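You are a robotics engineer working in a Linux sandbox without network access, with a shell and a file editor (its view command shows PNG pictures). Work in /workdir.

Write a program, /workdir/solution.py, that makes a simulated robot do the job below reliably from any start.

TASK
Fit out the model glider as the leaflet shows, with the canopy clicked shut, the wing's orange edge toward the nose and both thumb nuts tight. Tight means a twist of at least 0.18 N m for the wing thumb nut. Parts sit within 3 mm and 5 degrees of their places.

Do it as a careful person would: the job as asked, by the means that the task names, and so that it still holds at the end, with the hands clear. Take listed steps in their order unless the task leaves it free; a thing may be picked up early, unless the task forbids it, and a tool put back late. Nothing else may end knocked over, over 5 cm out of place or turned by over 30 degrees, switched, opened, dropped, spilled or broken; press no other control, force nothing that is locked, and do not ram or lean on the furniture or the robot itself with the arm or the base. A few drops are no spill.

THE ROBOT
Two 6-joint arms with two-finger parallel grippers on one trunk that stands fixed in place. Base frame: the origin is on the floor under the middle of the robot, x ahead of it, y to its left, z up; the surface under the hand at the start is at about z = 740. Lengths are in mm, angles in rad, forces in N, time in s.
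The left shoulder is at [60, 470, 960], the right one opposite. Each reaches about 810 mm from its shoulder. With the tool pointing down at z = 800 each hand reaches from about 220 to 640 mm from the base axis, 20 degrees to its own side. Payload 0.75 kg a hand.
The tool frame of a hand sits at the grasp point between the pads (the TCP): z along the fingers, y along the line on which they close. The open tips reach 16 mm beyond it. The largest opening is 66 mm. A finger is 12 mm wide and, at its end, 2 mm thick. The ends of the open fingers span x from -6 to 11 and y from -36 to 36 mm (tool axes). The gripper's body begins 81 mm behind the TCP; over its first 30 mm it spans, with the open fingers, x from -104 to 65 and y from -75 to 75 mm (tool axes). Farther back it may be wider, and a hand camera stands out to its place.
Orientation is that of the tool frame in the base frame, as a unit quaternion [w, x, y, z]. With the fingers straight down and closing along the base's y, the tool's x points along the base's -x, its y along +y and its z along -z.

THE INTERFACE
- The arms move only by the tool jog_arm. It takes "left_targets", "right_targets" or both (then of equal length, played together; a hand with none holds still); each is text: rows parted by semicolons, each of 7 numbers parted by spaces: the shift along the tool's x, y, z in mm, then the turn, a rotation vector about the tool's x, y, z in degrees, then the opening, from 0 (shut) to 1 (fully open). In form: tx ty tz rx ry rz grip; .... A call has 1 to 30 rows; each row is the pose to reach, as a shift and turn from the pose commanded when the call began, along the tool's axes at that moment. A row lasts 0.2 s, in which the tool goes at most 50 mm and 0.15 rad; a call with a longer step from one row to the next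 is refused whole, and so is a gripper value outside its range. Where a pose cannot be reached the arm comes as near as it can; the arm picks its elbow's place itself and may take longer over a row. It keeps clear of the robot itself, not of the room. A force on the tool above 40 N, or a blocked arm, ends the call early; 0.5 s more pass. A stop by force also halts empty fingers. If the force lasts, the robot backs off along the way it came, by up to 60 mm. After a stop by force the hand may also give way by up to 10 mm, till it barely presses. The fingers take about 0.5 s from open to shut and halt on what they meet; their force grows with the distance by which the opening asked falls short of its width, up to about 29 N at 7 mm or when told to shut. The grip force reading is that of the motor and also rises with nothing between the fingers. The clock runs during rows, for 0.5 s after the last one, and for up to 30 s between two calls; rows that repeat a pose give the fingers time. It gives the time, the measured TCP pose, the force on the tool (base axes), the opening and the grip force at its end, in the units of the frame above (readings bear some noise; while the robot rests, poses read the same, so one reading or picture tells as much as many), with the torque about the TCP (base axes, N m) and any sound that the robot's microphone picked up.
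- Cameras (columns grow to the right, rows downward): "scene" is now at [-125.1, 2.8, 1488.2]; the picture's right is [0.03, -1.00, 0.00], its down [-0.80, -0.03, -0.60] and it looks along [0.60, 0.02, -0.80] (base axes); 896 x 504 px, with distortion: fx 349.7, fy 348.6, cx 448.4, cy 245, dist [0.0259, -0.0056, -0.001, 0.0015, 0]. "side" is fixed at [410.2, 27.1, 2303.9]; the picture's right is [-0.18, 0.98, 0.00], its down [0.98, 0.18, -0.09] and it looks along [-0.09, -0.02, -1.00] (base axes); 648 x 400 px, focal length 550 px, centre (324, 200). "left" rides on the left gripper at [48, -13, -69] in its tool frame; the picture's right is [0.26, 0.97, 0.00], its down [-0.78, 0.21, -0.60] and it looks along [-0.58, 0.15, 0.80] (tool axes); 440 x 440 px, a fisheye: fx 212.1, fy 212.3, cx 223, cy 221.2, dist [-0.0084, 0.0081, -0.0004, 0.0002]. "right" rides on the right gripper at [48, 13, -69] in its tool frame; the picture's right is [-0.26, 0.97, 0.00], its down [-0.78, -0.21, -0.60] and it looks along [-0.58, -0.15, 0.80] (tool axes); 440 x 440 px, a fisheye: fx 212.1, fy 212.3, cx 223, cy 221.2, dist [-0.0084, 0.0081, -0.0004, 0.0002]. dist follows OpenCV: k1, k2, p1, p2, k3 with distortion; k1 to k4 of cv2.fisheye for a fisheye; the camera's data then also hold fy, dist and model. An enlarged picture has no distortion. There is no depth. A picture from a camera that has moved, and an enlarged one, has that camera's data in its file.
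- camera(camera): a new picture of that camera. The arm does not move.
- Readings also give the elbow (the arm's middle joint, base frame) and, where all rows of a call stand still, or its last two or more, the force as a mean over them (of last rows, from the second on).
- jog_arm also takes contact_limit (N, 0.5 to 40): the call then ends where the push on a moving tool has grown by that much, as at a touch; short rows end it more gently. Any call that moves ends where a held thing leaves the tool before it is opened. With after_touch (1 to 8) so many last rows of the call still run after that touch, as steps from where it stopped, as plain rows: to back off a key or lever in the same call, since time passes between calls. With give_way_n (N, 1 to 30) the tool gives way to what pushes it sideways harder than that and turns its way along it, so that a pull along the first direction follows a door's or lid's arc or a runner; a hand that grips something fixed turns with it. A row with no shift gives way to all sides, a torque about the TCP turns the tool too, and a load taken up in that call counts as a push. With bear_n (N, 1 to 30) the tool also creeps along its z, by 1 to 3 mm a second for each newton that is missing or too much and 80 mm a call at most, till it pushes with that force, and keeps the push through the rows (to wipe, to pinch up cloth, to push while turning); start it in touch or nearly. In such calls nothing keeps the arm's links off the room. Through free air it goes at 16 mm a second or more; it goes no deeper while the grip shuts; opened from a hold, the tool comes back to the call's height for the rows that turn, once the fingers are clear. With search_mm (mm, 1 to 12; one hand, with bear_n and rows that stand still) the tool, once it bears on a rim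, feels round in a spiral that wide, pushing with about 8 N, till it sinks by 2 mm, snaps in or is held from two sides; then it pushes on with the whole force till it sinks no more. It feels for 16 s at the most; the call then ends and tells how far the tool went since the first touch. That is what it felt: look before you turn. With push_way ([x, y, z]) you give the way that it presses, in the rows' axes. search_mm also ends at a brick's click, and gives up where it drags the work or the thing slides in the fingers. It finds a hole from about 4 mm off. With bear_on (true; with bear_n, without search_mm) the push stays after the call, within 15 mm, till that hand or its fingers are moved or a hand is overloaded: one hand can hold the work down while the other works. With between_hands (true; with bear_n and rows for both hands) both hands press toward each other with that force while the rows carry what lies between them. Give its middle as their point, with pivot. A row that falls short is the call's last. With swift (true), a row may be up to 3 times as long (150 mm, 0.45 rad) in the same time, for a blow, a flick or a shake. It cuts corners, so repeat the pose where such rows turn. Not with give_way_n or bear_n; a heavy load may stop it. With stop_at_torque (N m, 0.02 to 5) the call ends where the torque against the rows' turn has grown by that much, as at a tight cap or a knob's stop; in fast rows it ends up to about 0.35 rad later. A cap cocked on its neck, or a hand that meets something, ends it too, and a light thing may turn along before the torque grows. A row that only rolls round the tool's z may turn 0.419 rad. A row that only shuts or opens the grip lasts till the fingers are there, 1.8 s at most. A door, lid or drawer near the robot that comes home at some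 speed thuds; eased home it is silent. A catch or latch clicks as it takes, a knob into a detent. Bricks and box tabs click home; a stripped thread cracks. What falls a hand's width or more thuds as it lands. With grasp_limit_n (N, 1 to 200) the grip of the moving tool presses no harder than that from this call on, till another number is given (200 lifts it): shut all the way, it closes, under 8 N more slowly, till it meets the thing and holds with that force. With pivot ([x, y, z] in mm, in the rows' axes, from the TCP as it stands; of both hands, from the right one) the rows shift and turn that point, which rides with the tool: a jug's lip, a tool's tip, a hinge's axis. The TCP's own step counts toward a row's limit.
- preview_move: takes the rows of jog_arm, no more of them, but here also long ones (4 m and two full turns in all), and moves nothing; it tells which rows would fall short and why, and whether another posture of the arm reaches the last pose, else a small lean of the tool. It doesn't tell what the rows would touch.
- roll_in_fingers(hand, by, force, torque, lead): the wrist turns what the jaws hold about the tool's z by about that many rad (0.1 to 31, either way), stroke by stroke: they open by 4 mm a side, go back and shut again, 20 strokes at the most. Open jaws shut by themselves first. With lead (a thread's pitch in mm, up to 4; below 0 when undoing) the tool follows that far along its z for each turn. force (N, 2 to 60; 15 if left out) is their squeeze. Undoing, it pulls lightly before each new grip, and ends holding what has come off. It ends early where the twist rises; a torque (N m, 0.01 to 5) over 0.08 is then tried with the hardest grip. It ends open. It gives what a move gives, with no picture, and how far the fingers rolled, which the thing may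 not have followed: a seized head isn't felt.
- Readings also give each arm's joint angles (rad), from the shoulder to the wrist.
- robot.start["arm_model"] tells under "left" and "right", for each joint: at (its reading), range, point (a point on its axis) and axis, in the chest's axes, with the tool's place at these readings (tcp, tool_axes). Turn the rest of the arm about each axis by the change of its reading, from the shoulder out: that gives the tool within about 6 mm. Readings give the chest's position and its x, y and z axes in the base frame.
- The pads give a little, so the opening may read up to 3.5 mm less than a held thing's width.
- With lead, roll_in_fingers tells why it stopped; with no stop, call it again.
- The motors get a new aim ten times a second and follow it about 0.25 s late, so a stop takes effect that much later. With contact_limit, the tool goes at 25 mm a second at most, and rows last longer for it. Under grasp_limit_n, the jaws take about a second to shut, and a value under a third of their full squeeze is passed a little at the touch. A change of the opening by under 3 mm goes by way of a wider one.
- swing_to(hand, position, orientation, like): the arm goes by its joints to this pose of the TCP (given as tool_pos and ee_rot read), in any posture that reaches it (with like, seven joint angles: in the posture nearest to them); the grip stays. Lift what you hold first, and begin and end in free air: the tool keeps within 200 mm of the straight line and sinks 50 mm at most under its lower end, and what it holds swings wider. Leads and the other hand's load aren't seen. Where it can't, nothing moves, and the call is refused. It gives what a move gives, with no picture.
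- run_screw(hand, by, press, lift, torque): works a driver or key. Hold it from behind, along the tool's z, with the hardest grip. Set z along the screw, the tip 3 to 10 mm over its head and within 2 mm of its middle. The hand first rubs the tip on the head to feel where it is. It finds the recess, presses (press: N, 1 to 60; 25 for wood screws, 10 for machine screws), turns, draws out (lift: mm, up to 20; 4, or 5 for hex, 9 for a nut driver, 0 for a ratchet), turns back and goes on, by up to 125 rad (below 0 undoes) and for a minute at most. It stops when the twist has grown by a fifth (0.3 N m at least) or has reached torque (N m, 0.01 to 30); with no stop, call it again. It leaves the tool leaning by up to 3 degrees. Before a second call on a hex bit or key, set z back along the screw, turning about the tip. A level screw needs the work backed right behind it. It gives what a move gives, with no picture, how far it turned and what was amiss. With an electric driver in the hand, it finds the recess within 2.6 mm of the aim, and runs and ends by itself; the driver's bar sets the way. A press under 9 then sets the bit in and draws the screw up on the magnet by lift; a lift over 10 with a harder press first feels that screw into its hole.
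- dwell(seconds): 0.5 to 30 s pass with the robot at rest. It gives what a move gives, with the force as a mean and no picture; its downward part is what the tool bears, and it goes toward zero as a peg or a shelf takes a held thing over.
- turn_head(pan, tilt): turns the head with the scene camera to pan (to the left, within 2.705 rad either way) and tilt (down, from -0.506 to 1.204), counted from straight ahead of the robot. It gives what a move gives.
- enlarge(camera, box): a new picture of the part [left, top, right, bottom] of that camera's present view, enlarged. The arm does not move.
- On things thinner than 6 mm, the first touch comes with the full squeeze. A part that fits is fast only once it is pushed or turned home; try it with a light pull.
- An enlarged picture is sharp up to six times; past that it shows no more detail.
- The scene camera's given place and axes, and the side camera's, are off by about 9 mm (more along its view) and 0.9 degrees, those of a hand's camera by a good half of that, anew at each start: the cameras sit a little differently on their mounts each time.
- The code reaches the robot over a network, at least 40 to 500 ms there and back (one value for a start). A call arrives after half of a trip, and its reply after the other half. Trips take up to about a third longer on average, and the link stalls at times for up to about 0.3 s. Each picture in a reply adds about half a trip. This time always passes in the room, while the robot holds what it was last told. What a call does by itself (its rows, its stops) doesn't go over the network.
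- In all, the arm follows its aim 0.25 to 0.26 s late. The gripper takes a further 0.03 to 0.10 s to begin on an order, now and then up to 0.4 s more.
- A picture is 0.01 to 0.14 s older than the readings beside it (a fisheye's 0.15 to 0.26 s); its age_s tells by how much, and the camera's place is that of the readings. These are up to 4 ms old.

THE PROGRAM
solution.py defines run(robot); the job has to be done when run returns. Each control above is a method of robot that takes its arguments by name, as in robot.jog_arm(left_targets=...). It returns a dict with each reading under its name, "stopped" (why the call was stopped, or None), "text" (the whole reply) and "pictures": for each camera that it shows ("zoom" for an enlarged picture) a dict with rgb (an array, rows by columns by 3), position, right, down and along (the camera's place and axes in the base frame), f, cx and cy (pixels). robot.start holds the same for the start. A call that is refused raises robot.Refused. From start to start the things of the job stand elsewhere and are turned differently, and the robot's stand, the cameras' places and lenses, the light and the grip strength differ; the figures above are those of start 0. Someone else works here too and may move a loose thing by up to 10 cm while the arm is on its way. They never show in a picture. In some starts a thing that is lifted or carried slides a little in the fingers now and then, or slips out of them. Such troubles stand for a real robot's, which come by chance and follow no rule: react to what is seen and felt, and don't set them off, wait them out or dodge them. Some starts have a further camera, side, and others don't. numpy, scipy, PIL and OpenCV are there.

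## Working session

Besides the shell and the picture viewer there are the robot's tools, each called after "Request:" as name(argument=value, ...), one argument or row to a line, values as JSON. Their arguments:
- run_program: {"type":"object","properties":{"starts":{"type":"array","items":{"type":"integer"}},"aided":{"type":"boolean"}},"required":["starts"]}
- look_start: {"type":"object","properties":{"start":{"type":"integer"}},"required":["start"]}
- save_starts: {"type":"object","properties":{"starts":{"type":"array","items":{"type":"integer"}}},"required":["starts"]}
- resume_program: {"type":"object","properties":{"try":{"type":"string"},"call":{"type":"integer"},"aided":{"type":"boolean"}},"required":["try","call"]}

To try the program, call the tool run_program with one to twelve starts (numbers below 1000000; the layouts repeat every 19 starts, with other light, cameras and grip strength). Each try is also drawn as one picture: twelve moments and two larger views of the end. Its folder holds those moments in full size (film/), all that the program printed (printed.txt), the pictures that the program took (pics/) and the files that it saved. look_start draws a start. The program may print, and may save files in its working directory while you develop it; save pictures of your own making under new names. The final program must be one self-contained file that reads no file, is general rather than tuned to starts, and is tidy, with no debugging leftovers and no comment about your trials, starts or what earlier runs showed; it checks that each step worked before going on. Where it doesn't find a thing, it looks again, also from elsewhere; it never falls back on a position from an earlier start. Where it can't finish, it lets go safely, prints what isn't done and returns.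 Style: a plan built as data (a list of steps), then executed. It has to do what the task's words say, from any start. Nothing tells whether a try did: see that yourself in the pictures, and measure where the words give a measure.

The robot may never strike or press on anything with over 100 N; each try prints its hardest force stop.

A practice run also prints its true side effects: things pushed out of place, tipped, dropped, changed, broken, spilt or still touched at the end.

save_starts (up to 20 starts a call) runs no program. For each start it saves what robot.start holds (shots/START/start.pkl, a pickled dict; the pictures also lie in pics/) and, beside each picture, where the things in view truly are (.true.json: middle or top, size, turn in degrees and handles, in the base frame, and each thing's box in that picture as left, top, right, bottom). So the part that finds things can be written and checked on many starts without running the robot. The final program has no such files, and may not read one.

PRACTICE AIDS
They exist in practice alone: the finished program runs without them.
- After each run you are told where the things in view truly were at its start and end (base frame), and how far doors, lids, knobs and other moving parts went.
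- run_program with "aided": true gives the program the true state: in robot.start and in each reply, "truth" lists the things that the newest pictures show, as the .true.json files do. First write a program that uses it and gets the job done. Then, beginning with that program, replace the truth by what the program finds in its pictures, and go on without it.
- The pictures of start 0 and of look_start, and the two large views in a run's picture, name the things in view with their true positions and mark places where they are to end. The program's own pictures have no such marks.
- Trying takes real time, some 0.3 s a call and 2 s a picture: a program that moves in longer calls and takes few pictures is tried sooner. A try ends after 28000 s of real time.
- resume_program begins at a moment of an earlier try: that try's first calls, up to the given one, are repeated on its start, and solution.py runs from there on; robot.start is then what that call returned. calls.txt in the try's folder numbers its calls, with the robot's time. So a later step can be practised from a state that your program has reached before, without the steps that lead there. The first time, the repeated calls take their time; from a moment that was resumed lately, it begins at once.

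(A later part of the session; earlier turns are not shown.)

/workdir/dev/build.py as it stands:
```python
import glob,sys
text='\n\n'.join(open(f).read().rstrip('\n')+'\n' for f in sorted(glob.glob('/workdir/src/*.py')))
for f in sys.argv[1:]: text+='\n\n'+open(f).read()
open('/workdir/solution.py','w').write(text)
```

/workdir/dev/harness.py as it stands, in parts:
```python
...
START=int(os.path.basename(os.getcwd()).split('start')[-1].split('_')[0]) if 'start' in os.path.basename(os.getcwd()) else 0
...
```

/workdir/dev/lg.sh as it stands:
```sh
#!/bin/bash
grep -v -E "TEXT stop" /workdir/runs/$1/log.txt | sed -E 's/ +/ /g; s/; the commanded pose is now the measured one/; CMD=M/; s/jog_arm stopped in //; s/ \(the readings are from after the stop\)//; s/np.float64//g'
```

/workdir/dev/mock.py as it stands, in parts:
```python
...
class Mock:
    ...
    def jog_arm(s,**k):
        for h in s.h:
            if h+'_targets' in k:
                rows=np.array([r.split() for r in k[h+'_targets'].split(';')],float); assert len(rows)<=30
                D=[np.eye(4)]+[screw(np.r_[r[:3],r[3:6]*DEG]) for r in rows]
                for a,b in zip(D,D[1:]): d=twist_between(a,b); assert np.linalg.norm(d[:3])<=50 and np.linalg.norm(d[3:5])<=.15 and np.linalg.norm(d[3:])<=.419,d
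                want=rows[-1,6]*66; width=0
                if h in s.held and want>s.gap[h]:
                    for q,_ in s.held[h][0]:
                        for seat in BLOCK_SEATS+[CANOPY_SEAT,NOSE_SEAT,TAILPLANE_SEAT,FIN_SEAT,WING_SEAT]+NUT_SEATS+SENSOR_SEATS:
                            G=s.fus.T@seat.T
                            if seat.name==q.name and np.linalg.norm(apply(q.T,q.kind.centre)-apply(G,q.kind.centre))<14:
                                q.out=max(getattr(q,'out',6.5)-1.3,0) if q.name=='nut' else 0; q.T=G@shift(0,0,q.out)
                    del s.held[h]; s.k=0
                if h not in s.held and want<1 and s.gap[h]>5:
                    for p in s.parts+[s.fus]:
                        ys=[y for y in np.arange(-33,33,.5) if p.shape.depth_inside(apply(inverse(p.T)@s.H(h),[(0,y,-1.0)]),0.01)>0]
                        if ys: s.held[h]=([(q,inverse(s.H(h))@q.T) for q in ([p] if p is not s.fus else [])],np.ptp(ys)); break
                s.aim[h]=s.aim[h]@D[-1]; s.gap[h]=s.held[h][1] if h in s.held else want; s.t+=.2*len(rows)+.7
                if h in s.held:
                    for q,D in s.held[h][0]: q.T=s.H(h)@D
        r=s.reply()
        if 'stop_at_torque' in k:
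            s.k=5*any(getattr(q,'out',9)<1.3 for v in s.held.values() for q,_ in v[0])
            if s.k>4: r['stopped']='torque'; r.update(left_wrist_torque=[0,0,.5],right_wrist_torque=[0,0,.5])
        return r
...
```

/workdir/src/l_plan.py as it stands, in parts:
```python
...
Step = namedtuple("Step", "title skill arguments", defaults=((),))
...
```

```bash
cd /workdir; sed -i 's/q.kind.centre))<14/q.kind.centre))<20/' dev/mock.py; (timeout 570 python3 dev/mock.py 14 > /tmp/m14.txt 2>&1 & timeout 570 python3 dev/mock.py 0 > /tmp/m0.txt 2>&1; wait); tail -n 5 /tmp/m14.txt /tmp/m0.txt; for k in 0 14; do grep -E "=====|TROUBLE|DEVERR|Error|wall|turn_nut|swing|plan_" /tmp/mock_start$k/log.txt | cut -c1-140 | head -50; done
```

```text
==> /tmp/m14.txt <==
Couldn't put the far wingtip sensor in: no hand can bring the sensor to its place.
Couldn't put the far wingtip sensor in: no hand can bring the sensor to its place.
Not done: put the far wingtip sensor in; put the near wingtip sensor in.

==> /tmp/m0.txt <==
The glider is fitted out.
[0 0] ===== find the kit
[10 15] ===== cheat
[10 15] ===== put the wing on its studs
[10 15] plan_route wing 1.65 right z [.00 .26 -.97] w 56 stage None
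[46 62] ===== put the far thumb nut on
[46 62] plan_route nut 0.19 right z [-.11 -.23 -.97] w 25.5 stage None
[46 62] plan_route nut 0.18 right z [.18 -.19 -.97] w 25.5 stage None
[101 130] ===== tighten the far thumb nut
[101 130] plan_strokes right 37 lean 0
[112 148] turn_nut out 5.27 (np.int64(37), False)
[124 173] turn_nut out 4.04 (np.int64(37), False)
[136 199] turn_nut out 2.63 (np.int64(37), False)
[148 224] turn_nut out 1.25 (np.int64(37), False)
[159 248] turn_nut out 0.05 (np.int64(15), True)
[163 251] ===== take the hands clear
[164 254] wall 210.83 170.4 226.18
[0 0] ===== find the kit
[10 14] ===== cheat
[10 14] ===== click the canopy shut
[10 14] plan_route canopy 0.19 left z [-.20 -.17 -.97] w 40 stage None
[49 62] ===== put the wing on its studs
[49 62] plan_route wing 1.23 right z [-.00 .50 -.87] w 56 stage None
[85 115] ===== bring the far wingtip within reach
[85 115] plan_route sensor 16.95 right z [.36 .12 -.92] w 17 stage [-110 -160 0][.00 .00 1.00]
[85 115] plan_route sensor 16.13 right z [-.09 -.10 -.99] w 17 stage [-110 -160 0][.00 .00 1.00]
[85 115] plan_route sensor 10.03 right z [.36 .12 -.92] w 17 stage [-10 -400 0][.00 .00 1.00]
[85 115] plan_route sensor 4.69 right z [-.48 -.52 -.71] w 17 stage None
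[94 141] swing_glider -18.0 13s
[94 141] ===== put the far wingtip sensor in
[94 141] plan_route sensor None
[94 141] plan_route sensor None
[94 141] TROUBLE Trouble('no hand can bring the sensor to its place')
[100 146] plan_route sensor None
[100 146] plan_route sensor None
[100 146] TROUBLE Trouble('no hand can bring the sensor to its place')
[107 159] wall 178.96 122.09 169.02
```

```bash
cd /workdir; cat > dev/mix.py <<'E'
def only(plan,*words,find=False):
    keep=[s for s in plan[2:-1] if any(w in s.title for w in words)]
    return plan[:1]+(plan[1:2] if find else [Step('cheat',cheat)])+keep+plan[-1:]
def choose(plan): return (only(plan,'canopy','wing','nut') if START%19 in (14,5,9) else plan),3,2400
E
python3 dev/build.py dev/harness.py dev/wrap.py dev/mix.py; python3 -c "import solution"
```

```text
(no output)
```

Request:
run_program(
  starts=[38,40,42,44,48,49,51,53,55,52,43,47],
)

```text
start 38: the program ran to its end; ended at 1462 s after 757 calls; force stops 0; side effects: none; picture: runs/014_start38/film.png
truly, at the start (base frame, mm): glider fuselage middle [405.0, -37.0, 801.0], turned -90.0 degrees; nose ballast middle [270.0, 368.0, 764.0], turned -4.0 degrees; model battery middle [305.0, 275.0, 764.0], turned -90.0 degrees; flight logger middle [257.0, 415.0, 752.0], turned -2.0 degrees; glider wing middle [295.0, -45.0, 766.0], turned 0.0 degrees; wingtip sensor middle [537.0, -527.0, 748.0], turned -58.0 degrees; wingtip sensor middle [338.0, -345.0, 770.0], turned 101.0 degrees; tailplane middle [435.0, -315.0, 766.0], turned -90.0 degrees; tail fin middle [470.0, -418.0, 789.0], turned -90.0 degrees; glider nose middle [485.0, 303.0, 786.0], turned 89.0 degrees; canopy middle [372.0, 337.0, 768.0], turned 92.0 degrees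; wing thumb nut middle [328.0, -530.0, 747.0], turned -116.0 degrees; wing thumb nut middle [561.0, -388.0, 747.0], turned 29.0 degrees; glider kit board middle [395.0, -45.0, 771.0], turned -90.0 degrees; glider leaflet middle [726.0, -30.0, 873.0], turned -92.0 degrees
truly, at the end (base frame, mm): glider fuselage middle [395.0, -41.0, 801.0], turned -98.0 degrees; nose ballast middle [413.0, 82.0, 839.0], turned -98.0 degrees; model battery middle [409.0, 47.0, 839.0], turned -98.0 degrees; flight logger middle [403.0, 9.0, 839.0], turned 82.0 degrees; glider wing middle [394.0, -53.0, 831.0], turned -98.0 degrees; wingtip sensor middle [537.0, -527.0, 748.0], turned -58.0 degrees; wingtip sensor middle [545.0, -67.0, 846.0], turned -98.0 degrees; tailplane middle [372.0, -200.0, 831.0], turned -98.0 degrees; tail fin middle [371.0, -203.0, 872.0], turned -98.0 degrees; glider nose middle [423.0, 148.0, 809.0], turned 7.0 degrees; canopy middle [408.0, 44.0, 843.0], turned 82.0 degrees; wing thumb nut middle [364.0, -50.0, 843.0], turned -71.0 degrees; wing thumb nut middle [423.0, -58.0, 843.0], turned -12.0 degrees; test rod middle [570.0, -710.0, 930.0], turned 95.0 degrees; test rod middle [570.0, -770.0, 930.0], turned 96.0 degrees; test rod middle [570.0, -830.0, 930.0], turned 87.0 degrees
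Couldn't put the near wingtip sensor in: no hand can bring the sensor to its place.
Couldn't put the near wingtip sensor in: no hand can bring the sensor to its place.
Couldn't put the near wingtip sensor in: no hand can bring the sensor to its place.
Not done: put the near wingtip sensor in; see that the canopy is shut at the end.

start 40: the program ran to its end; ended at 449 s after 298 calls; force stops 0; side effects: none; picture: runs/014_start40/film.png
truly, at the start (base frame, mm): glider fuselage middle [361.0, -86.0, 801.0], turned -90.0 degrees; nose ballast middle [407.0, 318.0, 764.0], turned 119.0 degrees; model battery middle [522.0, 307.0, 753.0], turned 79.0 degrees; flight logger middle [265.0, 370.0, 752.0], turned -21.0 degrees; glider wing middle [251.0, -93.0, 766.0], turned 0.0 degrees; wingtip sensor middle [519.0, -380.0, 758.0], turned -6.0 degrees; wingtip sensor middle [435.0, -569.0, 758.0], turned -26.0 degrees; tailplane middle [389.0, -364.0, 766.0], turned -90.0 degrees; tail fin middle [423.0, -467.0, 789.0], turned -90.0 degrees; glider nose middle [444.0, 254.0, 785.0], turned 88.0 degrees; canopy middle [312.0, 301.0, 768.0], turned 1.0 degrees; wing thumb nut middle [330.0, -569.0, 747.0], turned 75.0 degrees; wing thumb nut middle [242.0, -532.0, 752.0], turned -44.0 degrees; glider kit board middle [351.0, -94.0, 771.0], turned -90.0 degrees; glider leaflet middle [669.0, -93.0, 873.0], turned -87.0 degrees
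truly, at the end (base frame, mm): glider fuselage middle [364.0, -91.0, 801.0], turned -91.0 degrees; nose ballast middle [367.0, 33.0, 842.0], turned 89.0 degrees; model battery middle [366.0, -3.0, 839.0], turned 89.0 degrees; flight logger middle [366.0, -40.0, 839.0], turned 89.0 degrees; glider wing middle [252.0, -93.0, 766.0], turned 0.0 degrees; wingtip sensor middle [519.0, -380.0, 758.0], turned -6.0 degrees; wingtip sensor middle [435.0, -569.0, 758.0], turned -26.0 degrees; tailplane middle [389.0, -364.0, 766.0], turned -90.0 degrees; tail fin middle [424.0, -468.0, 789.0], turned -90.0 degrees; glider nose middle [444.0, 253.0, 785.0], turned 87.0 degrees; canopy middle [366.0, -5.0, 846.0], turned 89.0 degrees; wing thumb nut middle [330.0, -569.0, 747.0], turned 75.0 degrees; wing thumb nut middle [242.0, -533.0, 752.0], turned -45.0 degrees; test rod middle [520.0, -760.0, 930.0], turned 95.0 degrees; test rod middle [520.0, -820.0, 930.0], turned 96.0 degrees
Couldn't click the canopy shut: the canopy isn't in its place.
Couldn't click the canopy shut: no hand can bring the canopy to its place.
Couldn't click the canopy shut: no hand can bring the canopy to its place.
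Not done: click the canopy shut; push the nose onto its peg; see that the canopy is still shut; clear the way for tail and wing; put the tailplane on its pins; push the fin on; put the wing on its studs; put the far thumb nut on; tighten the far thumb nut; put the near thumb nut on; tighten the near thumb nut; bring the far wingtip within reach; put the far wingtip sensor in; put the near wingtip sensor in; see that the canopy is shut at the end.

start 42: the program ran to its end; ended at 1471 s after 802 calls; force stops 0; side effects: none; picture: runs/014_start42/film.png
truly, at the start (base frame, mm): glider fuselage middle [405.0, -37.0, 801.0], turned -90.0 degrees; nose ballast middle [293.0, 411.0, 753.0], turned -166.0 degrees; model battery middle [305.0, 275.0, 764.0], turned -90.0 degrees; flight logger middle [305.0, 200.0, 764.0], turned -90.0 degrees; glider wing middle [295.0, -45.0, 766.0], turned 0.0 degrees; wingtip sensor middle [352.0, -515.0, 758.0], turned -91.0 degrees; wingtip sensor middle [563.0, -328.0, 758.0], turned -85.0 degrees; tailplane middle [435.0, -315.0, 766.0], turned -90.0 degrees; tail fin middle [470.0, -418.0, 789.0], turned -90.0 degrees; glider nose middle [485.0, 303.0, 786.0], turned 89.0 degrees; canopy middle [389.0, 393.0, 767.0], turned 31.0 degrees; wing thumb nut middle [541.0, -292.0, 750.0], turned 99.0 degrees; wing thumb nut middle [358.0, -369.0, 759.0], turned -66.0 degrees; glider kit board middle [395.0, -45.0, 771.0], turned -90.0 degrees; glider leaflet middle [723.0, -54.0, 873.0], turned -91.0 degrees
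truly, at the end (base frame, mm): glider fuselage middle [399.0, -42.0, 801.0], turned -95.0 degrees; nose ballast middle [411.0, 82.0, 839.0], turned 85.0 degrees; model battery middle [408.0, 46.0, 839.0], turned -95.0 degrees; flight logger middle [404.0, 9.0, 839.0], turned 85.0 degrees; glider wing middle [398.0, -55.0, 831.0], turned -95.0 degrees; wingtip sensor middle [550.0, -61.0, 846.0], turned 85.0 degrees; wingtip sensor middle [247.0, -33.0, 846.0], turned -95.0 degrees; tailplane middle [385.0, -202.0, 831.0], turned -96.0 degrees; tail fin middle [384.0, -205.0, 872.0], turned -95.0 degrees; glider nose middle [417.0, 147.0, 809.0], turned -5.0 degrees; canopy middle [407.0, 44.0, 843.0], turned 85.0 degrees; wing thumb nut middle [368.0, -52.0, 843.0], turned 85.0 degrees; wing thumb nut middle [428.0, -58.0, 843.0], turned -119.0 degrees; test rod middle [570.0, -710.0, 930.0], turned 95.0 degrees; test rod middle [570.0, -770.0, 930.0], turned 96.0 degrees; test rod middle [570.0, -830.0, 930.0], turned 87.0 degrees
The glider is fitted out.

start 44: the program ran to its end; ended at 1417 s after 800 calls; force stops 0; side effects: none; picture: runs/014_start44/film.png
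truly, at the start (base frame, mm): glider fuselage middle [405.0, -37.0, 801.0], turned -90.0 degrees; nose ballast middle [425.0, 374.0, 764.0], turned -47.0 degrees; model battery middle [239.0, 304.0, 758.0], turned 27.0 degrees; flight logger middle [296.0, 417.0, 753.0], turned 171.0 degrees; glider wing middle [295.0, -45.0, 766.0], turned 0.0 degrees; wingtip sensor middle [469.0, -261.0, 770.0], turned 168.0 degrees; wingtip sensor middle [491.0, -498.0, 758.0], turned -151.0 degrees; tailplane middle [435.0, -315.0, 766.0], turned -90.0 degrees; tail fin middle [470.0, -418.0, 789.0], turned -90.0 degrees; glider nose middle [485.0, 303.0, 785.0], turned 88.0 degrees; canopy middle [353.0, 410.0, 765.0], turned -77.0 degrees; wing thumb nut middle [314.0, -523.0, 747.0], turned -30.0 degrees; wing thumb nut middle [572.0, -362.0, 747.0], turned -119.0 degrees; glider kit board middle [395.0, -45.0, 771.0], turned -90.0 degrees
truly, at the end (base frame, mm): glider fuselage middle [404.0, -47.0, 801.0], turned -96.0 degrees; nose ballast middle [416.0, 76.0, 839.0], turned -96.0 degrees; model battery middle [413.0, 41.0, 839.0], turned 84.0 degrees; flight logger middle [409.0, 3.0, 839.0], turned -95.0 degrees; glider wing middle [402.0, -60.0, 831.0], turned -95.0 degrees; wingtip sensor middle [555.0, -66.0, 846.0], turned 85.0 degrees; wingtip sensor middle [252.0, -38.0, 846.0], turned -156.0 degrees; tailplane middle [389.0, -207.0, 831.0], turned -96.0 degrees; tail fin middle [388.0, -211.0, 872.0], turned -96.0 degrees; glider nose middle [422.0, 142.0, 809.0], turned 174.0 degrees; canopy middle [412.0, 39.0, 843.0], turned 84.0 degrees; wing thumb nut middle [432.0, -63.0, 843.0], turned 47.0 degrees; wing thumb nut middle [373.0, -57.0, 843.0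], turned -176.0 degrees; test rod middle [570.0, -710.0, 930.0], turned 95.0 degrees; test rod middle [570.0, -770.0, 930.0], turned 96.0 degrees; test rod middle [570.0, -830.0, 930.0], turned 87.0 degrees
The glider is fitted out.

start 48: the program ran to its end; ended at 839 s after 505 calls; force stops 0; side effects: none; picture: runs/014_start48/film.png
truly, at the start (base frame, mm): glider fuselage middle [391.0, 63.0, 801.0], turned -90.0 degrees; nose ballast middle [385.0, 462.0, 764.0], turned -7.0 degrees; model battery middle [284.0, 468.0, 764.0], turned -45.0 degrees; flight logger middle [416.0, 288.0, 764.0], turned -158.0 degrees; glider wing middle [281.0, 54.0, 766.0], turned 0.0 degrees; wingtip sensor middle [403.0, -413.0, 758.0], turned 97.0 degrees; wingtip sensor middle [471.0, -408.0, 758.0], turned -79.0 degrees; tailplane middle [423.0, -215.0, 766.0], turned -90.0 degrees; tail fin middle [459.0, -318.0, 789.0], turned -90.0 degrees; glider nose middle [468.0, 404.0, 785.0], turned 89.0 degrees; canopy middle [373.0, 375.0, 768.0], turned -90.0 degrees; wing thumb nut middle [325.0, -409.0, 747.0], turned -32.0 degrees; wing thumb nut middle [582.0, -258.0, 747.0], turned -37.0 degrees; glider kit board middle [381.0, 55.0, 771.0], turned -90.0 degrees
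truly, at the end (base frame, mm): glider fuselage middle [389.0, 67.0, 801.0], turned -91.0 degrees; nose ballast middle [391.0, 191.0, 839.0], turned -91.0 degrees; model battery middle [390.0, 156.0, 839.0], turned -91.0 degrees; flight logger middle [389.0, 118.0, 839.0], turned -91.0 degrees; glider wing middle [389.0, 54.0, 831.0], turned -90.0 degrees; wingtip sensor middle [403.0, -413.0, 758.0], turned 97.0 degrees; wingtip sensor middle [471.0, -408.0, 758.0], turned -79.0 degrees; tailplane middle [387.0, -93.0, 831.0], turned -91.0 degrees; tail fin middle [387.0, -97.0, 872.0], turned -91.0 degrees; glider nose middle [391.0, 257.0, 809.0], turned 0.0 degrees; canopy middle [390.0, 154.0, 843.0], turned -91.0 degrees; wing thumb nut middle [418.0, 54.0, 843.0], turned 75.0 degrees; wing thumb nut middle [606.0, -347.0, 747.0], turned -45.0 degrees; test rod middle [570.0, -610.0, 930.0], turned 95.0 degrees; test rod middle [570.0, -670.0, 930.0], turned 96.0 degrees; test rod middle [570.0, -730.0, 930.0], turned 87.0 degrees
Couldn't put the near thumb nut on: no hand can bring the nut to its place.
Couldn't put the near thumb nut on: no hand can bring the nut to its place.
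Couldn't put the near thumb nut on: no hand can bring the nut to its place.
Not done: put the near thumb nut on; tighten the near thumb nut; bring the far wingtip within reach; put the far wingtip sensor in; put the near wingtip sensor in; see that the canopy is shut at the end.

start 49: the program ran to its end; ended at 1616 s after 859 calls; force stops 0; side effects: gl sensor on the floor; picture: runs/014_start49/film.png
truly, at the start (base frame, mm): glider fuselage middle [405.0, -87.0, 801.0], turned -90.0 degrees; nose ballast middle [382.0, 381.0, 752.0], turned -98.0 degrees; model battery middle [413.0, 247.0, 764.0], turned -122.0 degrees; flight logger middle [333.0, 362.0, 752.0], turned 160.0 degrees; glider wing middle [295.0, -95.0, 766.0], turned 0.0 degrees; wingtip sensor middle [334.0, -573.0, 748.0], turned 7.0 degrees; wingtip sensor middle [509.0, -438.0, 770.0], turned 178.0 degrees; tailplane middle [435.0, -365.0, 766.0], turned -90.0 degrees; tail fin middle [470.0, -468.0, 789.0], turned -90.0 degrees; glider nose middle [485.0, 253.0, 786.0], turned 88.0 degrees; canopy middle [293.0, 295.0, 768.0], turned -174.0 degrees; wing thumb nut middle [486.0, -242.0, 759.0], turned 167.0 degrees; wing thumb nut middle [411.0, -542.0, 747.0], turned 74.0 degrees; glider kit board middle [395.0, -95.0, 771.0], turned -90.0 degrees; glider leaflet middle [704.0, -86.0, 873.0], turned -90.0 degrees
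truly, at the end (base frame, mm): glider fuselage middle [411.0, -98.0, 801.0], turned -99.0 degrees; nose ballast middle [431.0, 25.0, 839.0], turned -99.0 degrees; model battery middle [425.0, -11.0, 839.0], turned -99.0 degrees; flight logger middle [419.0, -48.0, 839.0], turned -99.0 degrees; glider wing middle [409.0, -110.0, 831.0], turned -98.0 degrees; wingtip sensor middle [390.0, -748.0, 8.0], turned 74.0 degrees; wingtip sensor middle [560.0, -124.0, 846.0], turned 142.0 degrees; tailplane middle [387.0, -256.0, 831.0], turned -99.0 degrees; tail fin middle [386.0, -260.0, 872.0], turned -99.0 degrees; glider nose middle [440.0, 90.0, 809.0], turned 171.0 degrees; canopy middle [424.0, -12.0, 843.0], turned -98.0 degrees; wing thumb nut middle [380.0, -106.0, 843.0], turned 142.0 degrees; wing thumb nut middle [439.0, -115.0, 843.0], turned 40.0 degrees; test rod middle [570.0, -760.0, 930.0], turned 95.0 degrees; test rod middle [570.0, -820.0, 930.0], turned 96.0 degrees
Couldn't put the near wingtip sensor in: the right hand was stopped on its way.
Couldn't put the near wingtip sensor in: can't find the sensor.
Couldn't put the near wingtip sensor in: can't find the sensor.
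Not done: put the near wingtip sensor in; see that the canopy is shut at the end.

start 51: the program ran to its end; ended at 381 s after 228 calls; force stops 0; side effects: none; picture: runs/014_start51/film.png
truly, at the start (base frame, mm): glider fuselage middle [405.0, -37.0, 801.0], turned -90.0 degrees; nose ballast middle [451.0, 356.0, 764.0], turned 108.0 degrees; model battery middle [417.0, 300.0, 764.0], turned 147.0 degrees; flight logger middle [305.0, 200.0, 764.0], turned -90.0 degrees; glider wing middle [295.0, -45.0, 766.0], turned 0.0 degrees; wingtip sensor middle [239.0, -293.0, 758.0], turned 107.0 degrees; wingtip sensor middle [458.0, -490.0, 758.0], turned -109.0 degrees; tailplane middle [435.0, -315.0, 766.0], turned -90.0 degrees; tail fin middle [470.0, -418.0, 789.0], turned -90.0 degrees; glider nose middle [485.0, 303.0, 785.0], turned 88.0 degrees; canopy middle [283.0, 394.0, 767.0], turned -37.0 degrees; wing thumb nut middle [405.0, -457.0, 759.0], turned 176.0 degrees; wing thumb nut middle [267.0, -489.0, 752.0], turned -33.0 degrees; glider kit board middle [395.0, -45.0, 771.0], turned -90.0 degrees; glider leaflet middle [730.0, -30.0, 873.0], turned -89.0 degrees
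truly, at the end (base frame, mm): glider fuselage middle [405.0, -37.0, 801.0], turned -90.0 degrees; nose ballast middle [405.0, 87.0, 839.0], turned 90.0 degrees; model battery middle [405.0, 51.0, 839.0], turned 90.0 degrees; flight logger middle [406.0, 13.0, 839.0], turned 90.0 degrees; glider wing middle [295.0, -45.0, 766.0], turned 0.0 degrees; wingtip sensor middle [239.0, -293.0, 758.0], turned 107.0 degrees; wingtip sensor middle [458.0, -490.0, 758.0], turned -109.0 degrees; tailplane middle [435.0, -315.0, 766.0], turned -90.0 degrees; tail fin middle [470.0, -418.0, 789.0], turned -90.0 degrees; glider nose middle [485.0, 303.0, 785.0], turned 88.0 degrees; canopy middle [405.0, 49.0, 843.0], turned 90.0 degrees; wing thumb nut middle [405.0, -457.0, 759.0], turned 176.0 degrees; wing thumb nut middle [267.0, -489.0, 752.0], turned -33.0 degrees; test rod middle [570.0, -710.0, 930.0], turned 95.0 degrees; test rod middle [570.0, -770.0, 930.0], turned 96.0 degrees; test rod middle [570.0, -830.0, 930.0], turned 87.0 degrees
Couldn't push the nose onto its peg: no hand can bring the nose to its place.
Couldn't push the nose onto its peg: no hand can bring the nose to its place.
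Couldn't push the nose onto its peg: no hand can bring the nose to its place.
Not done: push the nose onto its peg; see that the canopy is still shut; clear the way for tail and wing; put the tailplane on its pins; push the fin on; put the wing on its studs; put the far thumb nut on; tighten the far thumb nut; put the near thumb nut on; tighten the near thumb nut; bring the far wingtip within reach; put the far wingtip sensor in; put the near wingtip sensor in; see that the canopy is shut at the end.

start 53: the program ran to its end; ended at 31 s after 24 calls; force stops 0; side effects: none; picture: runs/014_start53/film.png
truly, at the start (base frame, mm): glider fuselage middle [405.0, -37.0, 801.0], turned -90.0 degrees; nose ballast middle [276.0, 436.0, 752.0], turned 14.0 degrees; model battery middle [284.0, 298.0, 764.0], turned -161.0 degrees; flight logger middle [270.0, 403.0, 754.0], turned 157.0 degrees; glider wing middle [295.0, -45.0, 766.0], turned 0.0 degrees; wingtip sensor middle [311.0, -305.0, 770.0], turned 27.0 degrees; wingtip sensor middle [262.0, -253.0, 770.0], turned 136.0 degrees; tailplane middle [435.0, -315.0, 766.0], turned -90.0 degrees; tail fin middle [470.0, -418.0, 789.0], turned -90.0 degrees; glider nose middle [485.0, 303.0, 786.0], turned 89.0 degrees; canopy middle [398.0, 403.0, 764.0], turned 165.0 degrees; wing thumb nut middle [570.0, -236.0, 747.0], turned 176.0 degrees; wing thumb nut middle [247.0, -365.0, 752.0], turned 90.0 degrees; glider kit board middle [395.0, -45.0, 771.0], turned -90.0 degrees
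truly, at the end (base frame, mm): glider fuselage middle [405.0, -37.0, 801.0], turned -90.0 degrees; nose ballast middle [276.0, 436.0, 752.0], turned 14.0 degrees; model battery middle [284.0, 298.0, 764.0], turned -161.0 degrees; flight logger middle [270.0, 403.0, 754.0], turned 157.0 degrees; glider wing middle [295.0, -45.0, 766.0], turned 0.0 degrees; wingtip sensor middle [311.0, -305.0, 770.0], turned 27.0 degrees; wingtip sensor middle [262.0, -253.0, 770.0], turned 136.0 degrees; tailplane middle [435.0, -315.0, 766.0], turned -90.0 degrees; tail fin middle [470.0, -418.0, 789.0], turned -90.0 degrees; glider nose middle [485.0, 303.0, 786.0], turned 89.0 degrees; canopy middle [398.0, 403.0, 764.0], turned 165.0 degrees; wing thumb nut middle [570.0, -236.0, 747.0], turned 176.0 degrees; wing thumb nut middle [247.0, -365.0, 752.0], turned 90.0 degrees; glider kit board middle [395.0, -45.0, 771.0], turned -90.0 degrees
Couldn't find the kit: the kit's board isn't in sight.
Couldn't find the kit: the kit's board isn't in sight.
Couldn't find the kit: the kit's board isn't in sight.
Not done: find the kit; see where the parts lie; put the ballast in its pocket; put the battery in its pocket; put the logger in its pocket; click the canopy shut; push the nose onto its peg; see that the canopy is still shut; clear the way for tail and wing; put the tailplane on its pins; push the fin on; put the wing on its studs; put the far thumb nut on; tighten the far thumb nut; put the near thumb nut on; tighten the near thumb nut; bring the far wingtip within reach; put the far wingtip sensor in; put the near wingtip sensor in; see that the canopy is shut at the end.

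start 55: the program ran to its end; ended at 1343 s after 716 calls; force stops 0; side effects: none; picture: runs/014_start55/film.png
truly, at the start (base frame, mm): glider fuselage middle [405.0, -37.0, 801.0], turned -90.0 degrees; nose ballast middle [335.0, 362.0, 764.0], turned -166.0 degrees; model battery middle [389.0, 326.0, 764.0], turned -83.0 degrees; flight logger middle [417.0, 414.0, 753.0], turned 138.0 degrees; glider wing middle [295.0, -45.0, 766.0], turned 0.0 degrees; wingtip sensor middle [297.0, -488.0, 751.0], turned 159.0 degrees; wingtip sensor middle [438.0, -440.0, 770.0], turned -109.0 degrees; tailplane middle [435.0, -315.0, 766.0], turned -90.0 degrees; tail fin middle [470.0, -418.0, 789.0], turned -90.0 degrees; glider nose middle [485.0, 303.0, 786.0], turned 89.0 degrees; canopy middle [285.0, 417.0, 756.0], turned -4.0 degrees; wing thumb nut middle [347.0, -529.0, 747.0], turned 134.0 degrees; wing thumb nut middle [285.0, -269.0, 759.0], turned -1.0 degrees; glider kit board middle [395.0, -45.0, 771.0], turned -90.0 degrees; glider leaflet middle [726.0, -25.0, 873.0], turned -94.0 degrees
truly, at the end (base frame, mm): glider fuselage middle [409.0, -72.0, 801.0], turned -94.0 degrees; nose ballast middle [418.0, 52.0, 839.0], turned -94.0 degrees; model battery middle [415.0, 16.0, 839.0], turned -94.0 degrees; flight logger middle [413.0, -22.0, 839.0], turned 86.0 degrees; glider wing middle [408.0, -85.0, 831.0], turned -95.0 degrees; wingtip sensor middle [297.0, -490.0, 751.0], turned 160.0 degrees; wingtip sensor middle [561.0, -89.0, 846.0], turned 85.0 degrees; tailplane middle [397.0, -232.0, 831.0], turned -94.0 degrees; tail fin middle [397.0, -235.0, 872.0], turned -94.0 degrees; glider nose middle [417.0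, 127.0, 767.0], turned 154.0 degrees; canopy middle [415.0, 15.0, 843.0], turned 86.0 degrees; wing thumb nut middle [378.0, -82.0, 843.0], turned 157.0 degrees; wing thumb nut middle [438.0, -87.0, 843.0], turned -48.0 degrees; test rod middle [570.0, -710.0, 930.0], turned 95.0 degrees; test rod middle [570.0, -770.0, 930.0], turned 96.0 degrees; test rod middle [570.0, -830.0, 930.0], turned 87.0 degrees
Couldn't put the near wingtip sensor in: no hand can bring the sensor to its place.
Couldn't put the near wingtip sensor in: no hand can bring the sensor to its place.
Couldn't put the near wingtip sensor in: no hand can bring the sensor to its place.
Not done: put the near wingtip sensor in; see that the canopy is shut at the end.

start 52: the program ran to its end; ended at 1768 s after 1040 calls; force stops 0; side effects: none; picture: runs/014_start52/film.png
truly, at the start (base frame, mm): glider fuselage middle [505.0, 13.0, 801.0], turned -90.0 degrees; nose ballast middle [363.0, 419.0, 764.0], turned -176.0 degrees; model battery middle [477.0, 349.0, 764.0], turned -175.0 degrees; flight logger middle [531.0, 323.0, 764.0], turned -92.0 degrees; glider wing middle [395.0, 5.0, 766.0], turned 0.0 degrees; wingtip sensor middle [665.0, -266.0, 758.0], turned 169.0 degrees; wingtip sensor middle [421.0, -462.0, 758.0], turned 77.0 degrees; tailplane middle [535.0, -265.0, 766.0], turned -90.0 degrees; tail fin middle [570.0, -368.0, 789.0], turned -90.0 degrees; glider nose middle [585.0, 353.0, 785.0], turned 89.0 degrees; canopy middle [554.0, 458.0, 765.0], turned -139.0 degrees; wing thumb nut middle [617.0, -387.0, 759.0], turned 112.0 degrees; wing thumb nut middle [348.0, -382.0, 750.0], turned 120.0 degrees; glider kit board middle [495.0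, 5.0, 771.0], turned -90.0 degrees
truly, at the end (base frame, mm): glider fuselage middle [521.0, 3.0, 801.0], turned -80.0 degrees; nose ballast middle [364.0, 419.0, 764.0], turned -176.0 degrees; model battery middle [478.0, 349.0, 764.0], turned -175.0 degrees; flight logger middle [532.0, 323.0, 764.0], turned -93.0 degrees; glider wing middle [524.0, -10.0, 831.0], turned -79.0 degrees; wingtip sensor middle [373.0, -32.0, 846.0], turned 161.0 degrees; wingtip sensor middle [671.0, 28.0, 846.0], turned 162.0 degrees; tailplane middle [536.0, -265.0, 766.0], turned -90.0 degrees; tail fin middle [571.0, -368.0, 789.0], turned -90.0 degrees; glider nose middle [586.0, 353.0, 785.0], turned 180.0 degrees; canopy middle [435.0, 92.0, 773.0], turned 78.0 degrees; wing thumb nut middle [494.0, -15.0, 843.0], turned 82.0 degrees; wing thumb nut middle [553.0, -5.0, 843.0], turned -124.0 degrees; test rod middle [670.0, -660.0, 930.0], turned 95.0 degrees; test rod middle [670.0, -720.0, 930.0], turned 96.0 degrees
Couldn't put the far wingtip sensor in: no hand can bring the sensor to its place.
Couldn't put the far wingtip sensor in: no hand can bring the sensor to its place.
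Couldn't see that the canopy is shut at the end: the canopy isn't in its place.
Couldn't see that the canopy is shut at the end: no hand can bring the canopy to its place.
Couldn't see that the canopy is shut at the end: no hand can bring the canopy to its place.
Not done: see that the canopy is shut at the end.

start 43: the program ran to its end; ended at 895 s after 497 calls; force stops 0; side effects: none; picture: runs/014_start43/film.png
truly, at the start (base frame, mm): glider fuselage middle [505.0, -37.0, 801.0], turned -90.0 degrees; nose ballast middle [473.0, 383.0, 764.0], turned 12.0 degrees; model battery middle [594.0, 400.0, 759.0], turned 130.0 degrees; flight logger middle [412.0, 309.0, 764.0], turned -112.0 degrees; glider wing middle [395.0, -45.0, 766.0], turned 0.0 degrees; wingtip sensor middle [363.0, -288.0, 770.0], turned 145.0 degrees; wingtip sensor middle [657.0, -373.0, 758.0], turned 156.0 degrees; tailplane middle [535.0, -315.0, 766.0], turned -90.0 degrees; tail fin middle [570.0, -418.0, 789.0], turned -90.0 degrees; glider nose middle [585.0, 303.0, 785.0], turned 88.0 degrees; canopy middle [490.0, 275.0, 768.0], turned -90.0 degrees; wing thumb nut middle [437.0, -503.0, 747.0], turned -138.0 degrees; wing thumb nut middle [622.0, -190.0, 759.0], turned -106.0 degrees; glider kit board middle [495.0, -45.0, 771.0], turned -90.0 degrees
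truly, at the end (base frame, mm): glider fuselage middle [530.0, -33.0, 801.0], turned -81.0 degrees; nose ballast middle [473.0, 383.0, 764.0], turned 12.0 degrees; model battery middle [594.0, 402.0, 759.0], turned 131.0 degrees; flight logger middle [412.0, 309.0, 764.0], turned -112.0 degrees; glider wing middle [532.0, -45.0, 831.0], turned -81.0 degrees; wingtip sensor middle [364.0, -288.0, 770.0], turned 145.0 degrees; wingtip sensor middle [657.0, -373.0, 758.0], turned 156.0 degrees; tailplane middle [536.0, -315.0, 766.0], turned -90.0 degrees; tail fin middle [571.0, -418.0, 789.0], turned -90.0 degrees; glider nose middle [585.0, 303.0, 785.0], turned 80.0 degrees; canopy middle [518.0, 53.0, 843.0], turned -81.0 degrees; wing thumb nut middle [562.0, -41.0, 844.0], turned 158.0 degrees; wing thumb nut middle [623.0, -190.0, 759.0], turned -105.0 degrees; test rod middle [670.0, -710.0, 930.0], turned 95.0 degrees
Couldn't put the far thumb nut on: the nut won't go into its place.
Couldn't tighten the far thumb nut: the fingers missed the nut.
Couldn't tighten the far thumb nut: the fingers missed the nut.
Couldn't tighten the far thumb nut: the fingers missed the nut.
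Not done: tighten the far thumb nut; put the near thumb nut on; tighten the near thumb nut; bring the far wingtip within reach; put the far wingtip sensor in; put the near wingtip sensor in; see that the canopy is shut at the end.

start 47: the program ran to its end; ended at 1606 s after 783 calls; force stops 0; side effects: none; picture: runs/014_start47/film.png
truly, at the start (base frame, mm): glider fuselage middle [505.0, 63.0, 801.0], turned -90.0 degrees; nose ballast middle [414.0, 514.0, 752.0], turned 165.0 degrees; model battery middle [467.0, 408.0, 764.0], turned 61.0 degrees; flight logger middle [371.0, 390.0, 764.0], turned 107.0 degrees; glider wing middle [395.0, 55.0, 766.0], turned 0.0 degrees; wingtip sensor middle [418.0, -219.0, 770.0], turned 58.0 degrees; wingtip sensor middle [388.0, -173.0, 770.0], turned 120.0 degrees; tailplane middle [535.0, -215.0, 766.0], turned -90.0 degrees; tail fin middle [570.0, -318.0, 789.0], turned -90.0 degrees; glider nose middle [585.0, 403.0, 786.0], turned 89.0 degrees; canopy middle [506.0, 518.0, 764.0], turned -130.0 degrees; wing thumb nut middle [527.0, -357.0, 759.0], turned -164.0 degrees; wing thumb nut middle [359.0, -418.0, 747.0], turned -114.0 degrees; glider kit board middle [495.0, 55.0, 771.0], turned -90.0 degrees
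truly, at the end (base frame, mm): glider fuselage middle [503.0, 63.0, 801.0], turned -93.0 degrees; nose ballast middle [414.0, 514.0, 752.0], turned 165.0 degrees; model battery middle [468.0, 407.0, 764.0], turned 61.0 degrees; flight logger middle [372.0, 389.0, 764.0], turned 107.0 degrees; glider wing middle [502.0, 50.0, 831.0], turned -92.0 degrees; wingtip sensor middle [654.0, 53.0, 846.0], turned 89.0 degrees; wingtip sensor middle [351.0, 63.0, 846.0], turned 29.0 degrees; tailplane middle [536.0, -216.0, 766.0], turned -90.0 degrees; tail fin middle [571.0, -319.0, 789.0], turned -90.0 degrees; glider nose middle [586.0, 402.0, 786.0], turned 134.0 degrees; canopy middle [507.0, 149.0, 843.0], turned 87.0 degrees; wing thumb nut middle [472.0, 51.0, 843.0], turned 146.0 degrees; wing thumb nut middle [532.0, 48.0, 843.0], turned -95.0 degrees; test rod middle [670.0, -610.0, 930.0], turned 95.0 degrees; test rod middle [670.0, -670.0, 930.0], turned 96.0 degrees; test rod middle [670.0, -730.0, 930.0], turned 87.0 degrees
The glider is fitted out.
```

```bash
cd /workdir; for d in runs/014_*; do echo $d $(tail -1 $d/log.txt); done; for s in 38 40 42 44 48 49 51 55 52 43 47; do echo "== $s: $(dev/lg.sh 014_start$s | grep -E "=====" | sed -E 's/^\[[0-9]+ ([0-9]+)\] ===== (put|push|click|see)? ?(the|that the)? ?(\w+ ?\w*).*/\1 \4/' | tr '\n' ',')"; dev/lg.sh 014_start$s | grep -E "TROUBLE|DEVERR|heard|MISSING|held thing" | cut -c1-100 | tr '\n' ';'; echo; done
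```

```text
runs/014_start38 [757 1462] wall 2726.56 2501.46 170.2
runs/014_start40 [298 449] wall 930.97 759.46 112.43
runs/014_start42 [802 1471] wall 2801.8 2584.13 164.11
runs/014_start43 [497 895] wall 1835.88 1732.56 81.93
runs/014_start44 [800 1417] wall 2881.65 2651.8 177.87
runs/014_start47 [783 1606] wall 2833.65 2682.74 125.27
runs/014_start48 [505 839] wall 1821.06 1660.12 118.95
runs/014_start49 [859 1616] wall 3137.82 2773.0 305.86
runs/014_start51 [228 381] wall 800.6 635.82 108.8
runs/014_start52 [1040 1768] wall 3139.01 2900.07 198.51
runs/014_start53 [24 30] wall 75.51 51.81 10.35
runs/014_start55 [716 1342] wall 2756.93 2532.52 171.26
== 38: 0 find the,18 where the,70 ballast in,122 battery in,167 logger in,218 canopy shut,277 nose onto,349 canopy is,349 clear the,349 tailplane on,421 fin on,494 wing on,539 far thumb,596 tighten the,932 near thumb,1067 tighten the,1330 bring the,1330 far wingtip,1419 near wingtip,
[162 266] TEXT heard: snap;[492 893] STOPPED row 4 (right hand): the held thing left the tool; CMD=M;[500 905] STOPPED row 9 (right hand): the held thing left the tool; CMD=M;[508 916] STOPPED row 8 (right hand): the held thing left the tool; CMD=M;[737 1419] TROUBLE Trouble('no hand can bring the sensor to its place');[744 1438] TROUBLE Trouble('no hand can bring the sensor to its place');[750 1448] TROUBLE Trouble('no hand can bring the sensor to its place');
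== 40: 0 find the,15 where the,78 ballast in,121 battery in,231 logger in,293 canopy shut,
[272 393] TROUBLE Trouble("the canopy isn't in its place");[283 414] TROUBLE Trouble('no hand can bring the canopy to its place');[291 437] TROUBLE Trouble('no hand can bring the canopy to its place');
== 42: 0 find the,17 where the,48 ballast in,169 battery in,226 logger in,290 canopy shut,341 nose onto,406 canopy is,406 clear the,406 tailplane on,467 fin on,533 wing on,590 far thumb,652 tighten the,929 near thumb,976 tighten the,1258 bring the,1258 far wingtip,1395 near wingtip,1462 canopy is,1462 take the,
[225 334] TEXT heard: snap;
== 44: 0 find the,17 where the,50 ballast in,92 battery in,142 logger in,217 canopy shut,267 nose onto,340 canopy is,340 clear the,340 tailplane on,396 fin on,464 wing on,510 far thumb,572 tighten the,828 near thumb,989 tighten the,1258 bring the,1258 far wingtip,1337 near wingtip,1407 canopy is,1407 take the,
[171 258] TEXT heard: snap;
== 48: 0 find the,17 where the,56 ballast in,112 battery in,160 logger in,201 canopy shut,250 nose onto,318 canopy is,318 clear the,318 tailplane on,378 fin on,437 wing on,476 far thumb,525 tighten the,784 near thumb,
[159 240] TEXT heard: snap;[485 805] TROUBLE Trouble('no hand can bring the nut to its place');[492 821] TROUBLE Trouble('no hand can bring the nut to its place');[498 828] TROUBLE Trouble('no hand can bring the nut to its place');
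== 49: 0 find the,16 where the,52 ballast in,107 battery in,160 logger in,247 canopy shut,302 nose onto,367 canopy is,367 clear the,367 tailplane on,428 fin on,491 wing on,535 far thumb,579 tighten the,830 near thumb,882 tighten the,1138 bring the,1138 far wingtip,1209 near wingtip,
[177 291] TEXT heard: snap;[694 1238] STOPPED row 8 (right hand): the held thing left the tool; CMD=M;[694 1238] TEXT heard: thud, thud, thud;[694 1238] TROUBLE Trouble('the right hand was stopped on its way');[776 1424] TROUBLE Trouble("can't find the sensor");[851 1599] TROUBLE Trouble("can't find the sensor");
== 51: 0 find the,18 where the,68 ballast in,117 battery in,159 logger in,210 canopy shut,280 nose onto,
[160 269] TEXT heard: snap;[207 344] TROUBLE Trouble('no hand can bring the nose to its place');[215 361] TROUBLE Trouble('no hand can bring the nose to its place');[221 368] TROUBLE Trouble('no hand can bring the nose to its place');
== 55: 0 find the,18 where the,49 ballast in,93 battery in,146 logger in,230 canopy shut,300 nose onto,380 canopy is,380 clear the,380 tailplane on,456 fin on,522 wing on,579 far thumb,635 tighten the,910 near thumb,962 tighten the,1212 bring the,1212 far wingtip,1305 near wingtip,
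[173 290] TEXT heard: snap;[696 1305] TROUBLE Trouble('no hand can bring the sensor to its place');[703 1318] TROUBLE Trouble('no hand can bring the sensor to its place');[709 1328] TROUBLE Trouble('no hand can bring the sensor to its place');
== 52: 0 find the,17 cheat,17 canopy shut,76 canopy is,76 clear the,76 wing on,138 far thumb,250 tighten the,829 near thumb,895 tighten the,1362 bring the,1399 far wingtip,1537 near wingtip,1662 canopy is,
[43 70] TEXT heard: snap;[384 651] TEXT heard: pop;[471 805] STOPPED row 30 (left hand): the held thing left the tool; CMD=M;[806 1399] TROUBLE Trouble('no hand can bring the sensor to its place');[812 1410] TROUBLE Trouble('no hand can bring the sensor to its place');[1015 1721] TROUBLE Trouble("the canopy isn't in its place");[1027 1732] TROUBLE Trouble('no hand can bring the canopy to its place');[1033 1745] TROUBLE Trouble("can't find the glider");[1033 1745] TROUBLE Trouble('no hand can bring the canopy to its place');
== 43: 0 find the,19 cheat,19 canopy shut,82 canopy is,82 clear the,82 wing on,191 far thumb,420 tighten the,
[38 71] TEXT heard: snap;[191 341] TROUBLE Trouble("the nut won't go into its place");[339 602] STOPPED row 1 (right hand): the held thing left the tool; CMD=M;[339 602] TROUBLE Trouble('the fingers missed the nut');[432 768] TROUBLE Trouble('the fingers missed the nut');[489 878] TROUBLE Trouble('the fingers missed the nut');
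== 47: 0 find the,21 cheat,21 canopy shut,98 canopy is,98 clear the,98 wing on,165 far thumb,266 tighten the,819 near thumb,890 tighten the,1368 bring the,1368 far wingtip,1507 near wingtip,1596 canopy is,1596 take the,
[42 86] TEXT heard: snap;
```

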